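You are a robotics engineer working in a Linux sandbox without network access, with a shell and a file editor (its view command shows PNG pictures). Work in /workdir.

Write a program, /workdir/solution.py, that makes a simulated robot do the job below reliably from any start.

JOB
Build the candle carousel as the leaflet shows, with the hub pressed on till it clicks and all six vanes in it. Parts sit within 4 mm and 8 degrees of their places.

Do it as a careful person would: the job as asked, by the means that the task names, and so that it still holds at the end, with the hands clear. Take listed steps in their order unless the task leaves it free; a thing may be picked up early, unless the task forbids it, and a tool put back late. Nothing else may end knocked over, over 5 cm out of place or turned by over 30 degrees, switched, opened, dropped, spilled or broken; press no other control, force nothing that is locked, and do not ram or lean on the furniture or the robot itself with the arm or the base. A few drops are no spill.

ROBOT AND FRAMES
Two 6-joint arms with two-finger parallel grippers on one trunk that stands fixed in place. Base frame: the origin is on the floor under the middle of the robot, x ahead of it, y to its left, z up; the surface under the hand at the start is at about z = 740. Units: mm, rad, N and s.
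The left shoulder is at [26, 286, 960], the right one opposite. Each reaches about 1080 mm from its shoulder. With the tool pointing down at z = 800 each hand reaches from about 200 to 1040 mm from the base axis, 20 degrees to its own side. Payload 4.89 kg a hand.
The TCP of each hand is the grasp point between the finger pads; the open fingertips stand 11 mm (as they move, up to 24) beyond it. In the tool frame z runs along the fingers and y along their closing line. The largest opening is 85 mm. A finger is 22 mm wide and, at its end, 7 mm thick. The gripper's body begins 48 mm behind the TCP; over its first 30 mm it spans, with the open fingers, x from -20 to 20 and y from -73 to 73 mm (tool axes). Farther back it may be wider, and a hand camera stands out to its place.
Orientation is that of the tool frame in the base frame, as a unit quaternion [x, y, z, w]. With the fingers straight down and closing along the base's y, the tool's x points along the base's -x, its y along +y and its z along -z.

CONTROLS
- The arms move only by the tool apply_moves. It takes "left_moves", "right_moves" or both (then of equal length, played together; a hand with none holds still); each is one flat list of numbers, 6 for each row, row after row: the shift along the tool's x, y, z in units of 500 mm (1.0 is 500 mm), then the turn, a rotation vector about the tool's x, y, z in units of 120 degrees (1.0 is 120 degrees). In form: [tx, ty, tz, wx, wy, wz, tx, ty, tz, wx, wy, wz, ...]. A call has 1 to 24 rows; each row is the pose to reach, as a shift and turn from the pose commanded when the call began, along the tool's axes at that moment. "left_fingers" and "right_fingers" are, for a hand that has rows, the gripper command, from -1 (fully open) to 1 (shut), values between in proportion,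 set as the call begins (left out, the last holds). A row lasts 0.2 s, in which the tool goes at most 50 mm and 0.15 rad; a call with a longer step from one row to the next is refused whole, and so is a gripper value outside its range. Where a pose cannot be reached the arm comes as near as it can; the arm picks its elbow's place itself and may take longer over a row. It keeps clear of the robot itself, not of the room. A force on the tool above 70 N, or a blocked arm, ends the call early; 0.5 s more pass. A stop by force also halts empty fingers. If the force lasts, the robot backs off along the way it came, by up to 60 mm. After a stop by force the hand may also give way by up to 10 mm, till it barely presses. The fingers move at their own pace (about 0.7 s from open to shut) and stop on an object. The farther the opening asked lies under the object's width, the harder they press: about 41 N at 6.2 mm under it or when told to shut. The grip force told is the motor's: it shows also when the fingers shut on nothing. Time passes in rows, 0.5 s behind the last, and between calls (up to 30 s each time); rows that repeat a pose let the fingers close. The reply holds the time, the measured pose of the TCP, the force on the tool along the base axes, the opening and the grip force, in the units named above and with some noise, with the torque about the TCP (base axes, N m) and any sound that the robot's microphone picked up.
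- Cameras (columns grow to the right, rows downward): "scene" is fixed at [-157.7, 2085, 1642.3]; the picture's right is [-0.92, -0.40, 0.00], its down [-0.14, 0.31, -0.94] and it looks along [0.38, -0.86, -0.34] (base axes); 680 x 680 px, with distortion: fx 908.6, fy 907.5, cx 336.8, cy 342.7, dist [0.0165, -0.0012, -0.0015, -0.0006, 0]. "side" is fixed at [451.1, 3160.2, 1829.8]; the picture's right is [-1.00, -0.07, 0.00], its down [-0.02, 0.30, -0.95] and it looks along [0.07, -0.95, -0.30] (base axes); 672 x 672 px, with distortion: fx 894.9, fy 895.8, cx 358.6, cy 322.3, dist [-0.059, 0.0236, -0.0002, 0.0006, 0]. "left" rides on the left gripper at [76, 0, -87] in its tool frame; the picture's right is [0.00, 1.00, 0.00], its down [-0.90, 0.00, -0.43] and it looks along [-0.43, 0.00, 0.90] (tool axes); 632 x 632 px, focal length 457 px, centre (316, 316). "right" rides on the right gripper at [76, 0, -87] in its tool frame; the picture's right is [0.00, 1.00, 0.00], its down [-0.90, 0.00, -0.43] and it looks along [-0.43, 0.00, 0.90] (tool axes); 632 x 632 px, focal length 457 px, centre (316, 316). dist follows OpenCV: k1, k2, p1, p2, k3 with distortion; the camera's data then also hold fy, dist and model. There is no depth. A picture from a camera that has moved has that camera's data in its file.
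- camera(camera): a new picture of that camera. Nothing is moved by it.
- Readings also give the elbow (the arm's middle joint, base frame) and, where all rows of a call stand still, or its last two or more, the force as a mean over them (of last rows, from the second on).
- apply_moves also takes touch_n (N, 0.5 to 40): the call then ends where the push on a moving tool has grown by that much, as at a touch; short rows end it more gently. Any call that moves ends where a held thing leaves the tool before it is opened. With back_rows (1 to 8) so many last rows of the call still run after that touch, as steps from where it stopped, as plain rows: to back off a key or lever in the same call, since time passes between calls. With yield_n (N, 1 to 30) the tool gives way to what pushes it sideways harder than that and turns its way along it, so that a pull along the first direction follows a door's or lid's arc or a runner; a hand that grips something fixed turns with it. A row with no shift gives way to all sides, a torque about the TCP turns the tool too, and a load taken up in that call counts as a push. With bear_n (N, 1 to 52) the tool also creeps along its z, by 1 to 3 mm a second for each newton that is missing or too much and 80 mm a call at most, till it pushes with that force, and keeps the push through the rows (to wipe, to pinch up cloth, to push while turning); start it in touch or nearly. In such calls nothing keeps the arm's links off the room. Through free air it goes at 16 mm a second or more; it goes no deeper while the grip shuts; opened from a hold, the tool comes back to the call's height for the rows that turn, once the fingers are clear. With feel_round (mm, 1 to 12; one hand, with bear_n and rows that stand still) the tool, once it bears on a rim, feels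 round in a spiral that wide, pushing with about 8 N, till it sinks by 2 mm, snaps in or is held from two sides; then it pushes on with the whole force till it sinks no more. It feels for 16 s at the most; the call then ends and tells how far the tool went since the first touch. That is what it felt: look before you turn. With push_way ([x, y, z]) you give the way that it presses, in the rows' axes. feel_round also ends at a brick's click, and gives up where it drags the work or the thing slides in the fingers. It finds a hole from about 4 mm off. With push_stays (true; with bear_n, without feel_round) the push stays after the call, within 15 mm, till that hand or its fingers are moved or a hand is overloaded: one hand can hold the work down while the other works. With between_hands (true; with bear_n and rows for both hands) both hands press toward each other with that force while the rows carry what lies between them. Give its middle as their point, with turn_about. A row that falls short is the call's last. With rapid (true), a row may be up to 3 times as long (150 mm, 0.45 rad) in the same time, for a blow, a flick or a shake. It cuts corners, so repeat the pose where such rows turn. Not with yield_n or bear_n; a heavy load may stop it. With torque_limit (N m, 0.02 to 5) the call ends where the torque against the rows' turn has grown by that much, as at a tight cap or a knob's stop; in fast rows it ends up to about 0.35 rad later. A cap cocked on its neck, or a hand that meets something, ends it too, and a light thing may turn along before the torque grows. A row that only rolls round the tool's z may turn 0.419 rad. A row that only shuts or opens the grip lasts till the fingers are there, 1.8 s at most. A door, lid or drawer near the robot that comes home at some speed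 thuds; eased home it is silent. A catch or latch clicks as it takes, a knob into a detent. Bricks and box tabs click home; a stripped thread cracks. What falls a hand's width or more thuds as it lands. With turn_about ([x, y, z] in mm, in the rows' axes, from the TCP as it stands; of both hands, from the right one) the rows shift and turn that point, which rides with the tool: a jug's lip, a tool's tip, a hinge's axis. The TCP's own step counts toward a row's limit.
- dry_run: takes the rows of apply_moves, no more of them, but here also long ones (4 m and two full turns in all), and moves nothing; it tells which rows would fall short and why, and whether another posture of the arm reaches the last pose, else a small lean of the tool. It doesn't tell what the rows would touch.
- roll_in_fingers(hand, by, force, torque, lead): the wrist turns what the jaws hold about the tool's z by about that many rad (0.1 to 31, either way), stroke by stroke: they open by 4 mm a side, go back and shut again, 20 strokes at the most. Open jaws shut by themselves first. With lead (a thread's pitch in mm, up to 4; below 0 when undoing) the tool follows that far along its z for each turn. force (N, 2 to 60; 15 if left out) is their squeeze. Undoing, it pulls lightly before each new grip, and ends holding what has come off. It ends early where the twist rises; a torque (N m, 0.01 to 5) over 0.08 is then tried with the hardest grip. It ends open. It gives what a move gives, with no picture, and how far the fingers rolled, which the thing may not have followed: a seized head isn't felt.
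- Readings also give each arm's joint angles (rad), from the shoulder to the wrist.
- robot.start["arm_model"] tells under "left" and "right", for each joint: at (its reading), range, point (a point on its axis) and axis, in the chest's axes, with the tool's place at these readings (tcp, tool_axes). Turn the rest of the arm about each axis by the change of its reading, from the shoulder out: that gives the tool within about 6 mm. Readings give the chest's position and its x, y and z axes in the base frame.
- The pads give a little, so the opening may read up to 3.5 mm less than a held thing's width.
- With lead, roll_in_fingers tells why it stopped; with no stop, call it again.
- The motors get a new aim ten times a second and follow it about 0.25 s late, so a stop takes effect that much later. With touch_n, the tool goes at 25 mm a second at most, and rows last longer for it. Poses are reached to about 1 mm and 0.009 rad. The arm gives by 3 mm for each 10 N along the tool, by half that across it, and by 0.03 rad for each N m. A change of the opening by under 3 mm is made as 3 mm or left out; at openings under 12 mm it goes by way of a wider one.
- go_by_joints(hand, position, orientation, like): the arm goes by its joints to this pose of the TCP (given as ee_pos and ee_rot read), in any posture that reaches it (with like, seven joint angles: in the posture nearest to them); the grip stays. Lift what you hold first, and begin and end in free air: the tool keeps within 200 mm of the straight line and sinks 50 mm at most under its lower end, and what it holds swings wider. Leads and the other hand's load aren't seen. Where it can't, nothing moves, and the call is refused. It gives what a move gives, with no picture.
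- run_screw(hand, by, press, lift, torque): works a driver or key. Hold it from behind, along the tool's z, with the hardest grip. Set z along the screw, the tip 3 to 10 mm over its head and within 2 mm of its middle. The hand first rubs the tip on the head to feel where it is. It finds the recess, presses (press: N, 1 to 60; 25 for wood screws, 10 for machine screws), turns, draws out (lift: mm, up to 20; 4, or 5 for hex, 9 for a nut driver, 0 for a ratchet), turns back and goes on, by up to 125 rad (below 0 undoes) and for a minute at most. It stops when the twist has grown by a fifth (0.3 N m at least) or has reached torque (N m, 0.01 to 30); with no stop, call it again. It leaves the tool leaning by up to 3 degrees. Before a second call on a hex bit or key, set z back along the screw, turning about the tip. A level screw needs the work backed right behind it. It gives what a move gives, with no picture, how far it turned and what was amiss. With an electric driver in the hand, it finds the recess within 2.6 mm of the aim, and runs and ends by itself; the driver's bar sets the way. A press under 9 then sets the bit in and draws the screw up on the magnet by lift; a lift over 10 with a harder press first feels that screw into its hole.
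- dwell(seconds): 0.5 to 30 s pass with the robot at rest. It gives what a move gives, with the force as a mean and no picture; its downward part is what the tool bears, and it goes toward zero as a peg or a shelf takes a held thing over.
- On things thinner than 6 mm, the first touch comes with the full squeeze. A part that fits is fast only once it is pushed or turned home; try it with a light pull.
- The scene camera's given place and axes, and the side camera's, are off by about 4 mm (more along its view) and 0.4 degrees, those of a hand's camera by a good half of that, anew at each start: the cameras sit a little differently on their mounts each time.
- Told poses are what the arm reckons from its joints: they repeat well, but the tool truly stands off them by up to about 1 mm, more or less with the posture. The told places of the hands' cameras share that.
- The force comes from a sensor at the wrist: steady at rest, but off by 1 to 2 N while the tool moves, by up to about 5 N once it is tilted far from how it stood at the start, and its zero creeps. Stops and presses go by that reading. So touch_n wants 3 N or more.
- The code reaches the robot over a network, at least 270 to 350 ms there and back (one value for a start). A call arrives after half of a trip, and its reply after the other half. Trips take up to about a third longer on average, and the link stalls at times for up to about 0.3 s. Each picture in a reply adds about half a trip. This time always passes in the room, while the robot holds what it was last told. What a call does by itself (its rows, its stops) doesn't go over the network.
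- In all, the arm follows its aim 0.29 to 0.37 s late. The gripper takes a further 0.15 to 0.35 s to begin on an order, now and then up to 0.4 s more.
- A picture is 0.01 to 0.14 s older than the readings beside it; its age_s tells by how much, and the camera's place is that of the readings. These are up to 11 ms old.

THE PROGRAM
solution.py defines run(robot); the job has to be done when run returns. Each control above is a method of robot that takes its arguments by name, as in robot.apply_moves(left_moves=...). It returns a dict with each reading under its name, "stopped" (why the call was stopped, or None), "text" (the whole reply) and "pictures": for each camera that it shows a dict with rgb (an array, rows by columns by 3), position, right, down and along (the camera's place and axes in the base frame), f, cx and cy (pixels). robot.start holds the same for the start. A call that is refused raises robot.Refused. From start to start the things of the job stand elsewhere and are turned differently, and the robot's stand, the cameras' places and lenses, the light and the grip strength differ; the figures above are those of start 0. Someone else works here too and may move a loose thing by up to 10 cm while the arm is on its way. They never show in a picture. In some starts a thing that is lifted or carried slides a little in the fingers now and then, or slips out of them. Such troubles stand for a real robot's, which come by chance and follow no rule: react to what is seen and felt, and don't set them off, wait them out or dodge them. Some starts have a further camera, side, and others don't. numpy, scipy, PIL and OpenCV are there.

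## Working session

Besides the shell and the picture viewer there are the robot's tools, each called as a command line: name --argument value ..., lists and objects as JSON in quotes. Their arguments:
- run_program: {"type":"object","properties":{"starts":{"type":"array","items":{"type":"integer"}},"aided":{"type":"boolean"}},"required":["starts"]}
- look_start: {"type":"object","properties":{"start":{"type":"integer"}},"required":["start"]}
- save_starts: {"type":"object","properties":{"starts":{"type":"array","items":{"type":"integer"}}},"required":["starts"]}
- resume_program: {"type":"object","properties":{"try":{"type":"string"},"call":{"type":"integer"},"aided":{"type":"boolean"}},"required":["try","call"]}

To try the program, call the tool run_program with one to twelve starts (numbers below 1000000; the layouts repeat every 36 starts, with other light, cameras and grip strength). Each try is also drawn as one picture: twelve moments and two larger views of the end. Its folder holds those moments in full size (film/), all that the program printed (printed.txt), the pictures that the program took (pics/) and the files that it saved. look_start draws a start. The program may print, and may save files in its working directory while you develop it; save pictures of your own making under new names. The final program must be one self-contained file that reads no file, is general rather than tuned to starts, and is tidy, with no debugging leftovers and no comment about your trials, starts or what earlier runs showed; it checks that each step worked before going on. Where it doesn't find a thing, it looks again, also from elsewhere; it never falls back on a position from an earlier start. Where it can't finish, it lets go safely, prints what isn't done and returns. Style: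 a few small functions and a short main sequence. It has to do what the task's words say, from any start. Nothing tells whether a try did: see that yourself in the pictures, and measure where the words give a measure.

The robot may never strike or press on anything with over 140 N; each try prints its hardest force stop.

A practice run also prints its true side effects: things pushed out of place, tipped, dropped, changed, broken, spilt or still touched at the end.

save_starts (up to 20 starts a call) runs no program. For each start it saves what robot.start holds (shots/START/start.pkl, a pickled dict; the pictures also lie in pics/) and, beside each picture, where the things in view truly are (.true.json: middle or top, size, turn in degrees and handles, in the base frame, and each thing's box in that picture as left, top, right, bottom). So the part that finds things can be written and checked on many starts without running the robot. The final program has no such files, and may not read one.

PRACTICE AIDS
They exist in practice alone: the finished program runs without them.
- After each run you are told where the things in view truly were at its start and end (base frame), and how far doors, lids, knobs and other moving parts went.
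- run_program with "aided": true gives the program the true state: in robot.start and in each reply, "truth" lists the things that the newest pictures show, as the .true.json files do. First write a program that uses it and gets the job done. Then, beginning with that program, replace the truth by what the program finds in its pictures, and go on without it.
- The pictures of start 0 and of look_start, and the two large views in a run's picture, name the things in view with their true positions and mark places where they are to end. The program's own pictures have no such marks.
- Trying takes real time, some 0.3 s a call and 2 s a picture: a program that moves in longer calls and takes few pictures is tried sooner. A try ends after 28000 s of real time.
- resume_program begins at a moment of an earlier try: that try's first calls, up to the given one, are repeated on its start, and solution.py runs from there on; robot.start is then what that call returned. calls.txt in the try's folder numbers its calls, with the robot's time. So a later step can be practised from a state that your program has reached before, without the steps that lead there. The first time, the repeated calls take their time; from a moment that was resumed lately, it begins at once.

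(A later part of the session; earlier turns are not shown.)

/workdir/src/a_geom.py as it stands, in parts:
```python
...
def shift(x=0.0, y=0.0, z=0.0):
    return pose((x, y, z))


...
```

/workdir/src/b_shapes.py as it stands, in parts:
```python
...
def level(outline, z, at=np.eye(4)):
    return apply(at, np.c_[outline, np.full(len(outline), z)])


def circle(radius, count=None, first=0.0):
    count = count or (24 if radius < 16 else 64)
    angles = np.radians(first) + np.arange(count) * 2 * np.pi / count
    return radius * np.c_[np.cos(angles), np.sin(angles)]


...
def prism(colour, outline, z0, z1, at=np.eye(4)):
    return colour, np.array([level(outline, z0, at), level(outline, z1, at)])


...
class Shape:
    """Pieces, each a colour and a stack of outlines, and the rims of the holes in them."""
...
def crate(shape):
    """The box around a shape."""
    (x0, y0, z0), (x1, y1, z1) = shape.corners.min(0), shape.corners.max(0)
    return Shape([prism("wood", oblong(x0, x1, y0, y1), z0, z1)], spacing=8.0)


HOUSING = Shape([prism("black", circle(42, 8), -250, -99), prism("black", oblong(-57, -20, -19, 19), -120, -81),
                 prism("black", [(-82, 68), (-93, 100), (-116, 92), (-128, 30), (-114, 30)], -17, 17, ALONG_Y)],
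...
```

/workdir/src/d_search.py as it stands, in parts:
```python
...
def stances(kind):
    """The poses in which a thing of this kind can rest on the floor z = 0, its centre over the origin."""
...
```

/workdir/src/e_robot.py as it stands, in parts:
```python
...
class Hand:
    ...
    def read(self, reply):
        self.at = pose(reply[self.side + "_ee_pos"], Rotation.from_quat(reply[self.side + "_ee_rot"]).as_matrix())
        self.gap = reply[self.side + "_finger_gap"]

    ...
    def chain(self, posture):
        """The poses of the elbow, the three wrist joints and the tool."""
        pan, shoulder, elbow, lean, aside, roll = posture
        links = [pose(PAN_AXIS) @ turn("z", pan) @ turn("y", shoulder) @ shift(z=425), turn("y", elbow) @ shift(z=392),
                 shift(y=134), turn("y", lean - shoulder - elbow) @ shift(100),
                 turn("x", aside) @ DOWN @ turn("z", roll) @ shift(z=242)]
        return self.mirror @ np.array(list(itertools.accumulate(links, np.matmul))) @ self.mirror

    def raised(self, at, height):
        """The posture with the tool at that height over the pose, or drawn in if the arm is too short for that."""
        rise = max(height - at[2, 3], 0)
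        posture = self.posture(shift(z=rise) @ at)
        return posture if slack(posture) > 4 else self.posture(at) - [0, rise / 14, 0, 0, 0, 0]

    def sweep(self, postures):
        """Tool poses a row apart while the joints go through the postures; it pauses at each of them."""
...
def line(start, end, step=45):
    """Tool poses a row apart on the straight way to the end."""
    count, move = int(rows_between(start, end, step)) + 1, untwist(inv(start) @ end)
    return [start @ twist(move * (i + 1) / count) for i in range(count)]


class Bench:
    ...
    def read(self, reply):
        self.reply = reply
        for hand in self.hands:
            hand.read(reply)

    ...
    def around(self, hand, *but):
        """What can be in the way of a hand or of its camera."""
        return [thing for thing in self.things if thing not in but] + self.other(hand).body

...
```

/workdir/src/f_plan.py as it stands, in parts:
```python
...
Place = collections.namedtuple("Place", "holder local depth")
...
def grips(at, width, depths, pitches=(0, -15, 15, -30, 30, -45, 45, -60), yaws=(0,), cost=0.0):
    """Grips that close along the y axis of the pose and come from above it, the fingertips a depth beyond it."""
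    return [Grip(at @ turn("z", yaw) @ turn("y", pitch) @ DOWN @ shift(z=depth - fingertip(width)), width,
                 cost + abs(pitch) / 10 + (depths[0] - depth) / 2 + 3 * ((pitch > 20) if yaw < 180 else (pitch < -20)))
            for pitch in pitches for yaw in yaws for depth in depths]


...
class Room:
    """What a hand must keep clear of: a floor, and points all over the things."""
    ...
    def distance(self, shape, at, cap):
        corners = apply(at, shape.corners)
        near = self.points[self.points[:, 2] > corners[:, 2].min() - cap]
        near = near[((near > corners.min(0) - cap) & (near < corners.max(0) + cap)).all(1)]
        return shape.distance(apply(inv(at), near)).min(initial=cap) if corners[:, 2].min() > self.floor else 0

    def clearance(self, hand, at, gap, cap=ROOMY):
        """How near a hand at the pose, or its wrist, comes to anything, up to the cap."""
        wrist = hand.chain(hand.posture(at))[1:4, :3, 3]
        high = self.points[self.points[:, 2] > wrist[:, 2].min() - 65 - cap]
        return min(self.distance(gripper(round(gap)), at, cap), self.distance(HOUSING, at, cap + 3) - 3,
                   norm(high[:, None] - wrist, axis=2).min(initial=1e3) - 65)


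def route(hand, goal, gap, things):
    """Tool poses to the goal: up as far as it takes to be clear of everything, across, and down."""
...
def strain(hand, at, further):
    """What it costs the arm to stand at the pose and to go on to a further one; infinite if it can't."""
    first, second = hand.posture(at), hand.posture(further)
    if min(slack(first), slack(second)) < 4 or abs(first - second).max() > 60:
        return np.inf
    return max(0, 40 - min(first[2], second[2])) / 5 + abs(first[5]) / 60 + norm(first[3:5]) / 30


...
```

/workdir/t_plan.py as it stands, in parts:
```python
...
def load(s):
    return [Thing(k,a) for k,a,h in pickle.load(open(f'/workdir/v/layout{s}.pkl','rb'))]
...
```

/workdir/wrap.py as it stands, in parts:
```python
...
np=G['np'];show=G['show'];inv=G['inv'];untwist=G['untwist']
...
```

```bash
cd /workdir && cat src/f_plan.py src/g_work.py; cat wrap.py opt.json fits.py
```

```text
# ---------------------------------------------------------------- planning

Grip = collections.namedtuple("Grip", "tool width cost")
Place = collections.namedtuple("Place", "holder local depth")
Reach = collections.namedtuple("Reach", "cost hand grip spin place")
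Plan = collections.namedtuple("Plan", "pick put meeting")
ROOMY, TIGHT, MOST_COST = 10.0, 1.5, 40
SPARE_GAP, PICK_RISE, BACK_OFF = 14, 60, 55


def grips(at, width, depths, pitches=(0, -15, 15, -30, 30, -45, 45, -60), yaws=(0,), cost=0.0):
    """Grips that close along the y axis of the pose and come from above it, the fingertips a depth beyond it."""
    return [Grip(at @ turn("z", yaw) @ turn("y", pitch) @ DOWN @ shift(z=depth - fingertip(width)), width,
                 cost + abs(pitch) / 10 + (depths[0] - depth) / 2 + 3 * ((pitch > 20) if yaw < 180 else (pitch < -20)))
            for pitch in pitches for yaw in yaws for depth in depths]


GRIPS = {
    "turntable": grips(shift(z=140), 12, [14]) + grips(shift(z=70), 12, [12], [-45, -60], cost=4),
    "snowman": grips(shift(z=26.5), 26, [12, 8, 4]),
    "tree": grips(shift(z=19), 28, [9, 6, 3]),
    "candle": grips(shift(z=48), 14, [14]) + grips(shift(z=45), 14, [-1], [-45, 45, -60], cost=8),
    "post": grips(shift(z=121), 18, [13]) + grips(shift(z=72), 16, [12, 0], [-45, -60], cost=4),
    "yoke": grips(shift(45, 0, 6), 24, [4.5, 2, -1], [0, -15, 15, -30, 30], (0, 180)),
    "hub": grips(shift(z=9), 58, [7, 4, 1], [0, -15, 15, -30, 30], (0, 15, 30, 45)),
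    "vane": grips(shift(17.5, 0, 6), 12, [4.5, 2, -1], [0, -15, 15, -30, 30, -45, 45], (0, 180)),
}
# A vane on its side is picked up by its peg and handed to the other hand.
PEG_GRIPS = [grip for side in (90, -90) for at, width in ((shift(z=-13.5) @ turn("x", side) @ turn("z", 90), 8),
                                                        (shift(-7, 0, -1) @ turn("x", side), 26))
             for grip in grips(at, width, [4, 2.5, 1], [0, -10, 10, -25, 25], (0, 180), width / 13)]
SPINS = {kind: around({"yoke": 4, "hub": 6, "vane": 1}.get(kind, 24), 0) for kind in GRIPS}
# What each part goes into, its seats there, and how far it sinks from the first possible touch.
SEATS = {
    "turntable": ("base", [shift(z=14)], 22),
    "snowman": ("turntable", [shift(z=28.5) @ at for at in POCKETS], 6),
    "tree": ("turntable", [shift(z=28.5) @ at for at in POCKETS], 6),
    "candle": ("base", [shift(z=29.7) @ at for at in CUPS], 14.3),
    "post": ("base", [shift(z=14) @ at for at in POST_HOLES], 14),
    "yoke": ("base", [shift(z=143) @ turn("z", 45)], 45),
    "hub": ("turntable", [shift(z=158)], 16),
    "vane": ("hub", [shift(z=18) @ at for at in SOCKETS], 14),
}


def seat(place):
    return place.holder.at @ place.local


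def free_places(kind, things):
    name, seats, depth = SEATS[kind]
    holder, = of_kind(things, name)
    if kind == "hub":
        seats = [seats[0] @ turn("z", heading(holder.centre - PAN_AXIS * [1, -1, 1]) - heading(holder.at[:, 0]))]
    return [Place(holder, at, depth) for at in seats
            if not any(thing.done and thing.holder is holder and norm((thing.local - at)[:3, 3]) < 10 for thing in things)]


class Room:
    """What a hand must keep clear of: a floor, and points all over the things."""

    def __init__(self, things, floor=TABLE + 0.7):
        self.points, self.floor = np.vstack([thing.points for thing in things]), floor

    def distance(self, shape, at, cap):
        corners = apply(at, shape.corners)
        near = self.points[self.points[:, 2] > corners[:, 2].min() - cap]
        near = near[((near > corners.min(0) - cap) & (near < corners.max(0) + cap)).all(1)]
        return shape.distance(apply(inv(at), near)).min(initial=cap) if corners[:, 2].min() > self.floor else 0

    def clearance(self, hand, at, gap, cap=ROOMY):
        """How near a hand at the pose, or its wrist, comes to anything, up to the cap."""
        wrist = hand.chain(hand.posture(at))[1:4, :3, 3]
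        high = self.points[self.points[:, 2] > wrist[:, 2].min() - 65 - cap]
        return min(self.distance(gripper(round(gap)), at, cap), self.distance(HOUSING, at, cap + 3) - 3,
                   norm(high[:, None] - wrist, axis=2).min(initial=1e3) - 65)


def route(hand, goal, gap, things):
    """Tool poses to the goal: up as far as it takes to be clear of everything, across, and down."""
    room, lowest = Room(things, TABLE + 80), min(hand.at[2, 3], goal[2, 3])
    for height in lowest + np.array([0, 50, 100, 150, 200, 260, 320]):
        above = [hand.raised(at, height) for at in (hand.at, goal)]
        if all(room.clearance(hand, at, gap, 21) > 20
               and (not hand.load or room.distance(crate(hand.load.shape), at @ hand.load.local, 21) > 20)
               for at in [hand.chain(above[0])[-1]] + hand.sweep(above)):
            break
    return hand.sweep([hand.posture(hand.at), *above, hand.posture(goal)])


def strain(hand, at, further):
    """What it costs the arm to stand at the pose and to go on to a further one; infinite if it can't."""
    first, second = hand.posture(at), hand.posture(further)
    if min(slack(first), slack(second)) < 4 or abs(first - second).max() > 60:
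        return np.inf
    return max(0, 40 - min(first[2], second[2])) / 5 + abs(first[5]) / 60 + norm(first[3:5]) / 30


def best_reach(hand, grip, goals, room, rise, limit=MOST_COST):
    """The cheapest way, under the limit, to come down with this grip on one of the goals (pose, spin, place)."""
    best, tools = None, [at @ spin @ grip.tool for at, spin, _ in goals]
    costs = [strain(hand, tool, shift(z=rise) @ tool) for tool in tools]
    for i in np.argsort(costs):
        cost, clearance = costs[i], ROOMY
        for z in np.linspace(0, rise, 5):
            if cost < limit:
                clearance = min(clearance, room.clearance(hand, shift(z=z) @ tools[i], grip.width + SPARE_GAP))
                cost = costs[i] + (ROOMY - clearance) ** 2 / 8 if clearance > TIGHT else np.inf
        if cost < limit:
            best, limit = Reach(cost, hand, grip, *goals[i][1:]), cost
    return best


def hover_height(part, place):
    return 90 if part.kind == "hub" else place.depth + 25


def best_pick(hand, grip, part, room, limit=MOST_COST):
    spins = [turn("x", roll) for roll in (0, -9, 9)] if grip.width == 26 and part.kind == "vane" else SPINS[part.kind]
    return best_reach(hand, grip, [(part.at, spin, None) for spin in spins], room, PICK_RISE, limit)


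def best_put(hand, grip, part, places, room, limit=MOST_COST):
    goals = [(seat(place), spin, place) for place in places for spin in SPINS[part.kind]]
    return best_reach(hand, grip, goals, room, hover_height(part, places[0]), limit)


def plan_direct(part, places, hands, things):
    """The cheapest way for one hand to bring the part to one of the places, or None."""
    best, limit = None, MOST_COST
    room, others = Room(things), Room([thing for thing in things if thing is not part])
    for grip, hand in itertools.product(sorted(GRIPS[part.kind], key=lambda grip: grip.cost), hands):
        pick = grip.cost < limit and best_pick(hand, grip, part, room, limit - grip.cost)
        put = pick and best_put(hand, grip, part, places, others, limit - grip.cost - pick.cost)
        if put:
            best, limit = Plan(pick, put, None), grip.cost + pick.cost + put.cost
    return best


def meeting(pick, put, things):
    """A pose for a part at which it can go from the one grip to the other, or None."""
    giver = Room([Thing("hand", pick.grip.tool @ shift(z=z), shape)
                  for shape in (gripper(pick.grip.width + SPARE_GAP), gripper(pick.grip.width), HOUSING) for z in (0, -20)], -np.inf)
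    if any(giver.distance(shape, put.grip.tool @ shift(z=z), 5) < 2.5
           for shape in (gripper(put.grip.width + SPARE_GAP), gripper(put.grip.width), HOUSING) for z in (0, -20)):
        return None
    left, right = (reach.grip.tool[:3, 2] for reach in sorted((pick, put), key=lambda reach: reach.hand.side))
    across, up = unit(right - left), -unit(right + left)
    facing, (base,) = pose(axes=np.array([np.cross(across, up), across, up])), of_kind(things, "base")
    poses = [shift(x, y, 1040) @ turn("z", yaw) @ facing for x in (560, 660) for y in (-200, 0, 200) for yaw in (-20, 0, 20)]
    costs = [sum(strain(reach.hand, at @ reach.grip.tool, at @ reach.grip.tool @ shift(z=-BACK_OFF)) for reach in (pick, put))
             + 2 * (norm((at - base.at)[:2, 3]) < 200) for at in poses]
    return poses[np.argmin(costs)] if min(costs) < MOST_COST else None


def plan_hand_over(part, places, hands, things):
    """The cheapest way for one hand to pick a vane up and for the other to put it in, or None."""
    room, others, pairs = Room(things), Room([thing for thing in things if thing is not part]), []
    for giver, taker in (hands, hands[::-1]):
        picks = list(filter(None, (best_pick(giver, grip, part, room) for grip in PEG_GRIPS + GRIPS["vane"])))
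        puts = picks and filter(None, (best_put(taker, grip, part, places, others) for grip in GRIPS["vane"]))
        pairs += itertools.product(picks, puts)
    for pick, put in sorted(pairs, key=lambda pair: sum(reach.cost + reach.grip.cost for reach in pair))[:150]:
        at = meeting(pick, put, things)
        if at is not None:
            return Plan(pick, put, at)
    return None


# ---------------------------------------------------------------- handling

SURVEY = [(500, 150, 1085), (500, 450, 1085), (780, 450, 1085), (780, 150, 1085), (720, 220, 1085, 90), (720, 480, 1085, 90)]
PARKED = (420, 560, 1100)
# How far a fit may move a thing, in mm and degrees.
RESTING, HELD = (3, 3, 0.7, 1, 1, 4), (2, 1.5, 2, 1, 4, 1)
HOLDING = {"base": (2, 2, 1, 0.1, 0.1, 1), "turntable": (1.5, 1.5, 1, 1, 1, 6), "hub": (2, 2, 1, 1, 1, 6)}


def offset(a, b):
    return norm((a - b)[:3, 3])


def travel(bench, hand, goal, gap=None):
    stopped = bench.play({hand: route(hand, goal, gap or hand.gap, bench.around(hand, hand.load))}, gap)
    if stopped or offset(hand.at, goal) > 4:
        raise Trouble(f"the {hand.side} hand did not arrive ({stopped})")


def park(bench, hand):
    if offset(hand.at, hand.downward(*PARKED)) > 10:
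        travel(bench, hand, hand.downward(*PARKED))


def survey(bench):
    """Pictures of the whole table from both hands."""
    views = []
    bench.play({hand: hand.sweep([hand.posture(hand.at), hand.raised(hand.at, 1085)]) for hand in bench.hands}, 85)
    for spot in SURVEY:
        bench.play({hand: hand.sweep([hand.posture(hand.at), hand.posture(hand.downward(*spot))]) for hand in bench.hands})
        views += [bench.look(hand) for hand in bench.hands]
    return views


def get_bearings(bench):
    """Finds the large things, calibrates the cameras on them and then finds the rest."""
    views, things = survey(bench), bench.things
    take_stock(["leaflet"], views, things, FAR_SIDE)
    take_stock(["base", "rack", "tray", "yoke"], views, things)
    calibrate(bench.hands, of_kind(things, "base", "rack", "tray", "yoke"), views)
    take_stock(list(KINDS)[1:], views, things)


def look_again(bench):
    """Forgets the loose things that are no longer where they were, and looks for all that are missing."""
    views, things = survey(bench), bench.things
    for thing in [thing for thing in things if not thing.done and thing.kind not in ("leaflet", "base")]:
        if not settle(thing, views, [other for other in things if other is not thing], RESTING):
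            things.remove(thing)
    take_stock(list(KINDS)[1:], views, things)


def grasp(bench, part, reach, approach):
    """Looks at the part from where the hand hovers, moves in along the approach and shuts the fingers on it."""
    hand, grip = reach.hand, reach.grip
    if not settle(part, [bench.look(hand)], bench.around(hand, part), RESTING):
        raise Trouble(f"the {part.kind} is not where it was")
    tool = part.at @ reach.spin @ grip.tool
    start = pose(0.8 * approach) @ tool
    bench.play({hand: line(hand.at, start) + line(start, tool)}, touch_n=5)
    if offset(hand.at, tool) > 2.5:
        bench.move(hand, start)
        raise Trouble(f"the fingers met something on their way to the {part.kind}")
    bench.move(hand, hand.at, gap=0)
    if not -4.5 < hand.gap - grip.width < 3:
        bench.move(hand, hand.at, gap=grip.width + SPARE_GAP)
        bench.move(hand, start)
        raise Trouble(f"the fingers did not shut on the {part.kind}")
    part.holder, part.local = hand, inv(turn("z", heading(reach.spin[:, 0])) @ grip.tool)
    hand.load, hand.load_gap = part, hand.gap


def let_go(bench, hand, holder, retreat):
    hand.load.pass_to(holder)
    hand.load = None
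    bench.move(hand, hand.at, gap=hand.gap + SPARE_GAP)
    bench.move(hand, pose(retreat) @ hand.at)


def measure_load(bench, hand, view):
    """Finds how the part now sits in the fingers."""
    part = hand.load
    if not settle(part, [view], bench.around(hand, part), HELD, hand.at @ shift(z=12), reach=16):
        raise Trouble(f"the {part.kind} does not show in the fingers")


def pick_up(bench, part, reach):
    hand, rise = reach.hand, PICK_RISE * UP
    park(bench, bench.other(hand))
    travel(bench, hand, pose(rise) @ part.at @ reach.spin @ reach.grip.tool, reach.grip.width + SPARE_GAP)
    grasp(bench, part, reach, rise)
    bench.move(hand, pose(rise) @ hand.at, step=20)
    measure_load(bench, hand, bench.look(hand))


def hand_over(bench, part, plan):
    giver, taker, grip = plan.pick.hand, plan.put.hand, plan.put.grip
    travel(bench, giver, plan.meeting @ inv(part.local))
    back = -BACK_OFF * (part.at @ grip.tool)[:3, 2]
    travel(bench, taker, pose(back) @ part.at @ grip.tool, grip.width + SPARE_GAP)
    grasp(bench, part, plan.put, back)
    giver.load = None
    bench.move(giver, giver.at, gap=giver.gap + SPARE_GAP)
    bench.move(giver, giver.at @ shift(z=-2 * BACK_OFF))
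    park(bench, giver)
    measure_load(bench, taker, bench.look(taker))


def aim(bench, hand, place, spin):
    """Looks at the held part and at its place. Returns the pose of the tool that seats it."""
    view = bench.look(hand)
    measure_load(bench, hand, view)
    holder = place.holder
    if not settle(holder, [view], bench.around(hand, holder), HOLDING[holder.kind], holder.at):
        raise Trouble(f"the {holder.kind} is not where it was")
    return seat(place) @ spin @ inv(hand.load.local)


def put_in(bench, hand, places):
    part = hand.load
    grip = Grip(inv(part.local), hand.gap, 0)
    reach = best_put(hand, grip, part, places, Room(bench.around(hand, part)))
    if not reach:
        raise Trouble(f"the {part.kind} can't be brought to its place as it is held")
    place, spin, hover = reach.place, reach.spin, hover_height(part, reach.place)
    travel(bench, hand, shift(z=hover) @ seat(place) @ spin @ grip.tool)
    for attempt in range(3):
        tool = aim(bench, hand, place, spin)
        bench.move(hand, shift(z=place.depth + 3) @ tool, step=20)
        if part.kind != "hub":
            tool = aim(bench, hand, place, spin)
            bench.move(hand, shift(z=place.depth + 3) @ tool)
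        bench.move(hand, shift(z=-4) @ tool, step=2.5, touch_n=8)
        if part.kind == "hub":
            bench.move(hand, hand.at, bear_n=45, push_way=list(-hand.at[2, :3]))
        if hand.at[2, 3] - tool[2, 3] < 2.5:
            break
        bench.move(hand, shift(z=hover) @ tool, step=20)
    else:
        raise Trouble(f"the {part.kind} does not go in")
    let_go(bench, hand, place.holder, PICK_RISE * UP)
    settle(part, [bench.look(hand)], bench.around(hand, part), RESTING)
    part.done = True


def install(bench, kinds):
    """Puts one more part of these kinds in its place."""
    for part in sorted((thing for thing in of_kind(bench.things, *kinds) if not thing.done), key=lambda thing: thing.at[2, 2] > 0.8):
        places = free_places(part.kind, bench.things)
        if part.kind != "vane":
            places = [max(places, key=lambda place: norm((seat(place)[:3, 3] - PAN_AXIS)[:2]))]
        plan = plan_direct(part, places, bench.hands, bench.things)
        if not plan and part.kind == "vane":
            plan = plan_hand_over(part, places, bench.hands, bench.things)
        if plan:
            pick_up(bench, part, plan.pick)
            if plan.meeting is not None:
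                hand_over(bench, part, plan)
            return put_in(bench, plan.put.hand, places)
    raise Trouble(f"no way was found to fetch a {kinds[-1]}")


STEPS = [("turntable",), ("snowman", "tree"), ("candle",), ("post",), ("yoke",), ("hub",), ("vane",)]


def missing(bench, kinds):
    return sum(KINDS[kind].count for kind in kinds) - sum(thing.done for thing in of_kind(bench.things, *kinds))


def run(robot):
    bench = Bench(robot)
    get_bearings(bench)
    for kinds in STEPS:
        while missing(bench, kinds):
            install(bench, kinds)
    for hand in bench.hands:
        park(bench, hand)
"""Development wrapper: logs, overlays, checkpoints."""
import os,sys,pickle,time,glob,json,traceback
G={}
exec(open('/workdir/dev.py').read(),G)
np=G['np'];show=G['show'];inv=G['inv'];untwist=G['untwist']
S=dict(calls=0,clock=0,n=0,bench=None,drawn=[])
OPT=json.load(open('/workdir/opt.json')) if os.path.exists('/workdir/opt.json') else {}
F=open('log.txt','w') if os.path.basename(os.getcwd())!='workdir' else sys.stdout
def log(*a): print(f"[{S['calls']} {S['clock']:.0f}s]",*a,file=F,flush=True)
def fmt(v,n=1): return '('+' '.join(f'{x:.{n}f}' for x in v)+')'
class Proxy:
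    def __init__(s,r): s.r=r;s.start=r.start;s.Refused=r.Refused
    def __getattr__(s,name):
        f=getattr(s.r,name)
        def call(**k):
            r=f(**k);S['calls']+=1;S['clock']=r.get('clock',S['clock'])
            if name!='camera':
                sides=[x for x in ('left','right') if x+'_moves' in k]
                o={a:(round(b,2) if isinstance(b,float) else b) for a,b in k.items() if not a.endswith('moves') and a!='push_way'}
                extra=[l for l in r['text'].split('\n') if not l.startswith(('left_','right_','clock','chest','time'))]
                log('  ',name if name!='apply_moves' else 'mv',''.join(x[0] for x in sides),len(k[sides[0]+'_moves'])//6 if sides else '',o or '',*[fmt(r[x+'_ee_pos'])+' F'+fmt(r[x+'_force'])+f" gap {r[x+'_finger_gap']}" for x in sides[:1]],'STOP '+r['stopped'] if r['stopped'] else '',' | '.join(extra)[:300])
            return r
        return call
def hook(name,before=None,after=None):
    f=G[name]
    def g(*a,**k):
        x=before(*a,**k) if before else None
        r=f(*a,**k)
        if after: after(r,x,*a,**k)
        return r
    G[name]=g
def settled(r,old,thing,views,others,spread,frame=None,reach=12):
    if len(views)>2: return
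    fr=G['pose'](thing.centre) if frame is None else frame
    d=untwist(inv(fr)@thing.at@inv(old)@fr)*[1,1,1,57.3,57.3,57.3]
    S['n']+=1
    log(f"  fit#{S['n']}",thing.kind,f'{thing.match:.2f}','' if r else 'LOW','d',fmt(d),'at',fmt(show(thing.at)))
    if OPT.get('draw',1):
        try: G['cv2'].imwrite(f"fit{S['n']:03d}.jpg",G['draw'](views[0],[thing],1.0,others=others+[thing],box=(0,0,632,632))[:,:,::-1])
        except Exception as e: log('draw',e)
hook('settle',lambda t,*a,**k:t.at.copy(),settled)
def dump(b):
    T=b.things;ix=lambda h:None if h is None else T.index(h) if h in T else h.side if hasattr(h,'side') else None
    return dict(things=[(t.kind,t.local if ix(t.holder) is not None else t.at,ix(t.holder),t.done) for t in T],mounts=[h.mount_error for h in b.hands])
def restore(b,d):
    b.things[:]=[G['Thing'](k,l) for k,l,h,done in d['things']]
    for t,(k,l,h,done) in zip(b.things,d['things']): t.holder=None if h is None else b.things[h];t.done=done
    for h,m in zip(b.hands,d['mounts']): h.mount_error=m
def checkpoint(b,kinds,*a):
    S['bench']=b;log('== install',kinds);pickle.dump(dump(b),open(f"state{S['calls']+S.get('base',0)}.pkl",'wb'))
    if kinds[0]==OPT.get('stop'): raise SystemExit
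hook('install',checkpoint)
def planned(r,t0,part,*a):
    gn=lambda g:f"w{g.width} {fmt(show(g.tool),0)}"
    log('plan',part.kind,fmt(show(part.at)),f'{time.process_time()-t0:.1f}s',*([f"{x.hand.side} {gn(x.grip)} cost {x.cost:.1f};" for x in r[:2]] if r else ['NONE']))
hook('plan_direct',lambda *a:time.process_time(),planned);hook('plan_hand_over',lambda *a:time.process_time(),planned)
def bearings(r,x,b): log('found',len(b.things),[k for k in G['KINDS'] if len(G['of_kind'](b.things,k))<G['KINDS'][k].count],*[fmt(untwist(h.mount_error)*[1,1,1,1e3,1e3,1e3]) for h in b.hands])
hook('get_bearings',None,bearings);hook('look_again',None,bearings)
_T=G['Trouble'].__init__
def trouble(s,*a): Exception.__init__(s,*a);log('TROUBLE',*a)
G['Trouble'].__init__=trouble
def run(robot):
    t0=time.time()
    if OPT.get('resume'):
        robot.start=robot.dwell(seconds=0.5)
        S['base']=int(OPT['resume'].split('state')[1][:-4])+1
        G['get_bearings']=lambda b:restore(b,pickle.load(open(OPT['resume'],'rb')))
    try: G['run'](Proxy(robot))
    except SystemExit: pass
    except G['Trouble'] as e: print('TROUBLE',e)
    except Exception: log(traceback.format_exc());print(traceback.format_exc()[-600:])
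    b=S['bench']
    if b: print('done',sum(t.done for t in b.things),'real',round(time.time()-t0))
{"stop":"post"}
import sys,cv2,numpy as np
from dev import sheet
r=sys.argv[1];z=float(sys.argv[2])
ims=[]
for a in sys.argv[3:]:
    n,*box=a.split(':');im=cv2.imread(f'runs/{r}/fit{int(n):03d}.jpg')[:,:,::-1]
    if box: x0,y0,x1,y1=map(int,box[0].split(','));im=im[y0:y1,x0:x1]
    im=cv2.resize(im,None,fx=z,fy=z,interpolation=cv2.INTER_AREA if z<1 else cv2.INTER_CUBIC).copy();cv2.putText(im,n,(5,20),0,.7,(255,255,0),2);ims.append(im)
sheet(ims,width=1800)
```

```bash
cd /workdir && python3 fits.py 010_start0 0.7 7 8 9 10; ls runs/010_start0; cut -c1-260 runs/010_start0/log.txt | tail -50
```

```text
calls.txt
film
film.png
fit001.jpg
fit002.jpg
fit003.jpg
fit004.jpg
fit005.jpg
fit006.jpg
fit007.jpg
fit008.jpg
fit009.jpg
fit010.jpg
log.txt
pics
printed.txt
solution.py
state19.pkl
state35.pkl
[1 2s]    mv lr 4 {'left_fingers': -1.0, 'right_fingers': -1.0} (536.8 161.3 1085.0) F(0.3 0.7 -0.4) gap 85.1  left joints allow a turn about the tool's z of: [3.316, -2.793] | right joints allow a turn about the tool's z of: [2.967, -2.967]
[2 4s]    mv lr 6  (500.0 150.0 1085.2) F(0.1 0.7 -0.6) gap 85.1  left joints allow a turn about the tool's z of: [3.316, -2.618] | right joints allow a turn about the tool's z of: [2.618, -3.316]
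[5 8s]    mv lr 9  (499.7 449.3 1085.3) F(0.3 0.5 -0.6) gap 85.1  left joints allow a turn about the tool's z of: [2.618, -3.316] | right joints allow a turn about the tool's z of: [3.316, -2.618]
[8 11s]    mv lr 8  (779.9 448.5 1084.5) F(-0.2 0.2 0.3) gap 85.1  left joints allow a turn about the tool's z of: [2.793, -3.142] | right joints allow a turn about the tool's z of: [3.142, -2.793]
[11 15s]    mv lr 8  (779.5 149.3 1083.6) F(-0.4 0.7 -0.3) gap 85.1  left joints allow a turn about the tool's z of: [3.142, -2.793] | right joints allow a turn about the tool's z of: [2.793, -3.142]
[14 20s]    mv lr 13  (719.8 219.4 1084.9) F(0.2 0.2 0.0) gap 85.1  left joints allow a turn about the tool's z of: [1.571, -4.538] | right joints allow a turn about the tool's z of: [4.538, -1.571]
[17 23s]    mv lr 7  (721.0 479.2 1085.4) F(-0.5 -0.4 0.0) gap 85.1  left joints allow a turn about the tool's z of: [1.047, -4.887] | right joints allow a turn about the tool's z of: [4.887, -1.047]
[19 23s] found 25 [] (-0.7 -0.3 2.8 1.7 -0.2 3.5) (-0.0 -1.0 -4.5 -1.2 -1.0 3.1)
[19 23s] == install ('turntable',)
[19 23s] plan turntable (589.6 -220.1 741.3 21.4 13.0 -123.9) 0.1s right w12 (-0 0 150 180 0 180) cost 2.7; right w12 (-0 0 150 180 0 180) cost 0.1;
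[20 46s]    mv l 13  (419.8 558.9 1099.4) F(1.0 -0.8 -0.1) gap 85.1  left joints allow a turn about the tool's z of: [2.269, -3.665]
[21 51s]    mv r 18 {'right_fingers': 0.39} (526.4 -216.4 937.2) F(0.4 -0.5 1.3) gap 25.9  right joints allow a turn about the tool's z of: [2.618, -3.316]
[22 51s]   fit#1 turntable 0.83  d (0.3 -0.6 -0.0 0.3 -0.0 0.1) at (589.9 -220.2 741.3 21.2 13.3 -123.9)
[23 55s]    mv r 3 {'touch_n': 5} (526.8 -217.1 878.1) F(1.0 -0.4 1.0) gap 25.9  right joints allow a turn about the tool's z of: [2.618, -3.316]
[24 56s]    mv r 1 {'right_fingers': 1.0} (526.6 -217.2 878.1) F(1.1 -0.6 0.9) gap 11.8  right joints allow a turn about the tool's z of: [2.618, -3.316]
[25 58s]    mv r 3  (526.9 -217.1 937.5) F(1.2 -0.8 -0.5) gap 11.8  right joints allow a turn about the tool's z of: [2.618, -3.316]
[26 58s]   fit#2 turntable 0.80  d (-0.7 -0.3 0.5 -0.2 0.7 0.3) at (589.8 -220.2 800.2 20.7 13.3 -124.0)
[27 63s]    mv r 18  (753.5 7.3 952.4) F(-0.1 -0.3 -0.8) gap 11.8  right joints allow a turn about the tool's z of: [3.142, -2.793]
[28 63s]   fit#3 turntable 0.83  d (-0.3 0.0 0.3 0.1 0.1 0.0) at (754.0 6.3 800.9 -0.2 -0.8 -90.9)
[28 63s]   fit#4 base 0.71  d (-0.1 0.6 -0.0 0.1 0.0 -0.0) at (752.4 7.7 740.2 -0.6 -0.0 -15.6)
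[29 65s]    mv r 2  (751.2 8.5 931.0) F(-0.1 -0.2 -0.3) gap 11.8  right joints allow a turn about the tool's z of: [3.142, -2.793]
[30 65s]   fit#5 turntable 0.81  d (-0.1 0.0 -0.0 0.0 0.0 0.1) at (751.1 8.0 779.3 -0.4 -0.4 -90.4)
[30 65s]   fit#6 base 0.72  d (-0.1 -0.4 -0.0 0.1 0.0 -0.0) at (752.2 7.4 740.2 -0.5 0.0 -15.6)
[31 67s]    mv r 1  (752.4 8.6 930.4) F(-0.5 -0.2 -0.6) gap 11.8  right joints allow a turn about the tool's z of: [3.142, -2.793]
[32 70s]    mv r 12 {'touch_n': 8} (752.0 8.6 906.9) F(-0.1 -0.3 1.0) gap 11.8 STOP stopped in row 12 (right hand): the force on the tool changed by as much as was asked; the commanded pose now lies on the row's line, as far along as the tool got right joints 
[33 72s]    mv r 1 {'right_fingers': 0.39} (752.0 8.6 906.9) F(-0.1 -0.4 0.3) gap 25.5  right joints allow a turn about the tool's z of: [3.142, -2.793]
[34 74s]    mv r 2  (751.1 8.1 966.6) F(0.1 -0.5 0.4) gap 25.5  right joints allow a turn about the tool's z of: [3.142, -2.793]
[35 74s]   fit#7 turntable 0.83  d (-1.0 -0.1 -0.3 0.2 0.2 0.0) at (752.2 8.2 755.4 -0.1 -0.1 -90.5)
[35 74s] == install ('snowman', 'tree')
[35 74s] plan snowman (881.2 -415.3 739.2 -0.1 0.0 0.2) 2.2s right w26 (3 0 38 180 -15 180) cost 2.3; right w26 (3 0 38 180 -15 180) cost 13.6;
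[36 81s]    mv r 20 {'right_fingers': 0.06} (883.3 -418.1 836.7) F(-0.2 0.3 0.1) gap 39.6  right joints allow a turn about the tool's z of: [2.094, -3.84]
[37 81s]   fit#8 snowman 0.60  d (0.5 -0.3 0.0 0.3 0.2 -1.7) at (881.5 -415.4 739.2 0.1 0.2 -1.5)
[38 85s]    mv r 3 {'touch_n': 5} (883.4 -418.9 777.6) F(-0.8 -0.1 0.3) gap 39.6  right joints allow a turn about the tool's z of: [2.094, -3.84]
[39 87s]    mv r 1 {'right_fingers': 1.0} (883.4 -418.9 777.6) F(-0.8 -0.3 0.7) gap 24.4  right joints allow a turn about the tool's z of: [2.094, -3.84]
[40 89s]    mv r 3  (883.5 -418.9 837.8) F(-0.3 0.3 -0.7) gap 24.4  right joints allow a turn about the tool's z of: [2.094, -3.84]
[41 89s]   fit#9 snowman 0.47  d (0.8 -0.3 -1.6 -0.3 -0.1 -0.0) at (881.3 -415.2 801.3 0.2 -0.1 -1.6)
[42 95s]    mv r 23  (788.1 25.0 852.4) F(-1.0 0.0 -0.1) gap 24.4  right joints allow a turn about the tool's z of: [2.443, -3.665]
[43 95s]   fit#10 snowman 0.05 LOW d (3.5 0.5 1.3 0.0 1.7 -0.1) at (780.2 27.6 815.6 1.4 0.7 44.1)
[43 95s] TROUBLE the snowman does not show in the fingers
```

View /workdir/v/m.png

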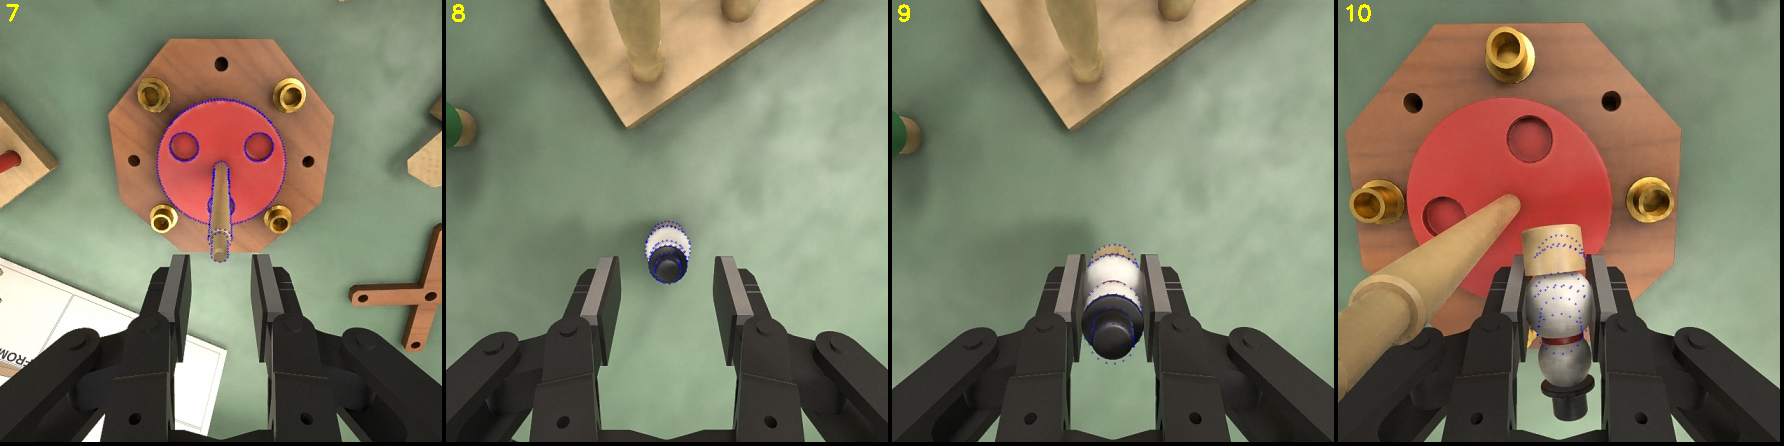

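View /workdir/runs/010_start0/film.png

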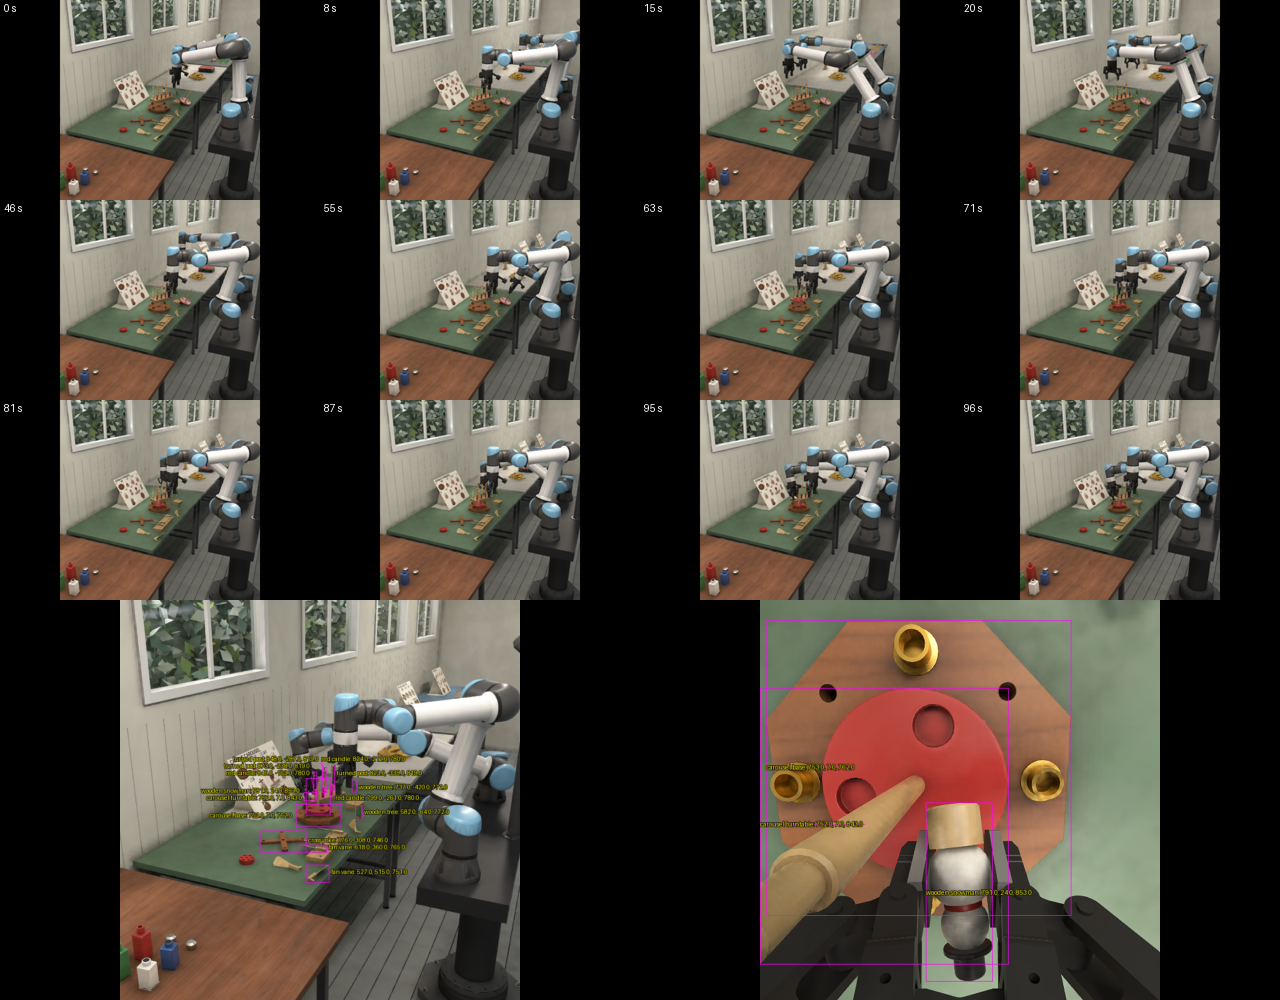

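```bash
cd /workdir && ls runs/010_start0/film runs/010_start0/pics | head -60; tail -5 runs/010_start0/calls.txt | cut -c1-300; cat runs/010_start0/printed.txt; cat dev.py
```

```text
runs/010_start0/film:
00_0s.png
01_8s.png
02_15s.png
03_20s.png
04_46s.png
05_55s.png
06_63s.png
07_71s.png
08_81s.png
09_87s.png
10_95s.png
11_96s.png

runs/010_start0/pics:
000_left.json
000_left.png
000_right.json
000_right.png
000_scene.json
000_scene.png
000_side.json
000_side.png
003_left.json
003_left.png
004_right.json
004_right.png
007_left.json
007_left.png
008_right.json
008_right.png
010_left.json
010_left.png
011_right.json
011_right.png
014_left.json
014_left.png
015_right.json
015_right.png
017_left.json
017_left.png
018_right.json
018_right.png
021_left.json
021_left.png
022_right.json
022_right.png
026_right.json
026_right.png
031_right.json
031_right.png
034_right.json
034_right.png
036_right.json
036_right.png
042_right.json
042_right.png
045_right.json
045_right.png
050_right.json
39 87.1 s apply_moves
40 88.7 s apply_moves
41 89.1 s camera
42 95.1 s apply_moves
43 95.4 s camera
TROUBLE the snowman does not show in the fingers
done 1 real 308
import glob,pickle,time
exec(''.join(open(f).read() for f in sorted(glob.glob('/workdir/src/[a-z]_*.py'))))
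class FakeHand:
    def __init__(s,err=np.eye(4),gap=85): s.mount_error=err;s.gap=gap
def draw(view,things,zoom=3,pad=25,others=None,box=None):
    P=[]
    for t in things:
        e=outline(t,view,[o for o in (others or things) if o is not t],most=3000);P.append(view.project(apply(t.at,e[0])))
    P=np.vstack(P)
    if len(P)==0: return np.zeros((10,10,3),np.uint8)
    lo=np.maximum(P.min(0)-pad,0).astype(int);hi=np.minimum(P.max(0)+pad,631).astype(int)
    if box is not None: lo,hi=np.array(box[:2]),np.array(box[2:])
    if zoom>20: zoom=zoom/max(hi-lo)
    im=cv2.resize(view.rgb[lo[1]:hi[1],lo[0]:hi[0]],None,fx=zoom,fy=zoom,interpolation=cv2.INTER_CUBIC)
    for u in (P-lo+.5)*zoom-.5: cv2.circle(im,(int(round(u[0])),int(round(u[1]))),1,(0,255,255) if zoom>1.5 else (0,0,255),-1 if zoom>1.5 else 0)
    return im
def sheet(ims,out='/workdir/v/m.png',width=1800):
    rows=[[]]
    for i in ims:
        if sum(j.shape[1]+4 for j in rows[-1])+i.shape[1]+4>width and rows[-1]: rows.append([])
        rows[-1].append(i)
    R=[]
    for r in rows:
        h=max(i.shape[0] for i in r);x=np.hstack([np.pad(i,((0,h-i.shape[0]+4),(0,4),(0,0))) for i in r]);R.append(x)
    w=max(x.shape[1] for x in R)
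    cv2.imwrite(out,np.vstack([np.pad(x,((0,0),(0,w-x.shape[1]),(0,0))) for x in R])[:,:,::-1])
def show(T): return np.r_[T[:3,3],Rotation.from_matrix(T[:3,:3]).as_euler('xyz',degrees=True)].round(2)
np.set_printoptions(suppress=True,linewidth=170)
import json
NAMES={'carousel base':'base','carousel turntable':'turntable','wooden tree':'tree','wooden snowman':'snowman','turned post':'post','red candle':'candle','cross yoke':'yoke','fan vane':'vane'}
def truth(s):
    T=[]
    for f in sorted(glob.glob(f'/workdir/shots/{s%36}/pics/*.true.json')):
        for t in json.load(open(f))['things']:
            if not any(t['centre']==u['centre'] for u in T): T.append(t)
    for t in T: t['kind']=NAMES.get(t['name'],t['name'])
    return T
def survey_views(s):
    r=pickle.load(open(sorted(glob.glob(f'/workdir/runs/00[789]_start{s}/survey.pkl'))[-1],'rb'))
    H={n:Hand(n) for n in SIDES};V=[]
    for n,p,g,a in r:
        H[n].gap=g;H[n].at=a;V.append(View(p,H[n]))
    return list(H.values()),V
```

```bash
cd /workdir && cat t_plan.py
python3 - <<'E'
import re
p='src/b_shapes.py';s=open(p).read()
s=s.replace('''HOUSING = Shape([prism("black", circle(42, 8), -250, -99), prism''','''HOUSING = Shape([("black", np.array([level(circle(radius, 8), z) for radius, z in ((42, -250), (42, -99), (21, -80))])),
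                 prism''')
open(p,'w').write(s)
p='src/f_plan.py';s=open(p).read()
s=s.replace('grips(shift(z=26.5), 26, [12, 8, 4])','grips(shift(z=50), 19, [9, 6])').replace('grips(shift(z=19), 28, [9, 6, 3])','grips(shift(z=33), 24, [7, 4])')
s=s.replace('("base", [shift(z=14)], 22)','("base", [shift(z=16)], 20)')
old=s[s.index('def route('):s.index('def strain(')]
new='''def route(hand, goal, gap, things):
    """Tool poses to the goal: up as far as it takes to be clear of everything, across, and down."""
    room, lowest = Room(things, TABLE + 60), min(hand.at[2, 3], goal[2, 3])
    for height in lowest + np.array([0, 50, 100, 150, 200, 260, 320]):
        above = [hand.raised(at, height) for at in (hand.at, goal)]
        across = [hand.chain(above[0])[-1]] + hand.sweep(above)
        if all(room.clearance(hand, at, gap, 21) > 20
               and (not hand.load or room.distance(crate(hand.load.shape), at @ hand.load.local, 21) > 20)
               for at in across):
            break
    return line(hand.at, across[0]) + across + line(across[-1], goal)


'''
s=s.replace(old,new)
s+='''def spare_places(kind, things):
    """Ways for a part to rest on the table where there is the most room."""
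    spots = np.array(list(itertools.product(range(480, 801, 20), range(-440, 441, 20))))
    space = cKDTree(np.vstack([thing.points for thing in things])[:, :2]).query(spots)[0]
    x, y = spots[np.argmax(np.minimum(space, 120) - norm(spots - (600, 0), axis=1) / 20)]
    return [Place(None, shift(x, y, TABLE) @ yaw @ at, 5) for at, _ in stances(kind) for yaw in around(12, 0)]


'''
s=s.replace("return place.holder.at @ place.local","return place.holder.at @ place.local if place.holder else place.local")
open(p,'w').write(s)
p='wrap.py';s=open(p).read()
s=s.replace("""if not l.startswith(('left_','right_','clock','chest','time'))]""","""if not l.startswith(('left_','right_','clock','chest','time')) and 'joints allow' not in l]""")
s=s.replace("'STOP '+r['stopped'] if r['stopped'] else '',' | '.join(extra)[:300])","'STOP' if r['stopped'] else '',' | '.join(extra).replace('the force on the tool changed by as much as was asked; the commanded pose now lies on the row\\'s line, as far along as the tool got','touch')[:400])")
open(p,'w').write(s)
E
tail -3 src/b_shapes.py; grep -n "HOUSING = " -A4 src/b_shapes.py
```

```text
from dev import *
import sys
def load(s):
    return [Thing(k,a) for k,a,h in pickle.load(open(f'/workdir/v/layout{s}.pkl','rb'))]
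STEPS=[('turntable',),('snowman','tree'),('candle',),('post',),('yoke',),('hub',),('vane',)]
def gname(g): return f"{round(np.degrees(np.arctan2(g.tool[2,0],-g.tool[2,2])))}"
for s in map(int,sys.argv[1:]):
    things=load(s);hands=[Hand(n) for n in SIDES];out=[];t0=time.time()
    for kinds in STEPS:
        for part in sorted(of_kind(things,*kinds),key=lambda t:t.at[2,2]):
            places=free_places(part.kind,things)
            if part.kind!='vane': places=[max(places,key=lambda p:norm((seat(p)[:3,3]-PAN_AXIS)[:2]))]
            plan=plan_direct(part,places,hands,things) or (part.kind=='vane' and plan_hand_over(part,places,hands,things))
            if plan:
                a,b,m=plan
                if m is not None: out.append(f"H{a.hand.side[0].upper()}w{a.grip.width}/{gname(b.grip)}:{a.cost+a.grip.cost:.0f}+{b.cost+b.grip.cost:.0f}")
                elif a.cost+b.cost>11 or part.kind=='vane': out.append(f"{part.kind[0]}{a.hand.side[0].upper()}{gname(a.grip)}:{a.cost:.0f}+{b.cost:.0f}")
                part.at=seat(b.place)@b.spin@inv(a.spin);part.pass_to(b.place.holder)
            else:
                out.append(part.kind[0]+'--!!!');part.at=seat(places[0]);part.pass_to(places[0].holder)
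            part.done=True
    print(s,of_kind(things,'base')[0].at[:2,3].round(),f'{time.time()-t0:.0f}s',' '.join(out),flush=True)
                spacing=8.0)


197:HOUSING = Shape([("black", np.array([level(circle(radius, 8), z) for radius, z in ((42, -250), (42, -99), (21, -80))])),
198-                 prism("black", oblong(-57, -20, -19, 19), -120, -81),
199-                 prism("black", [(-82, 68), (-93, 100), (-116, 92), (-128, 30), (-114, 30)], -17, 17, ALONG_Y)],
200-                spacing=8.0)
201-
```

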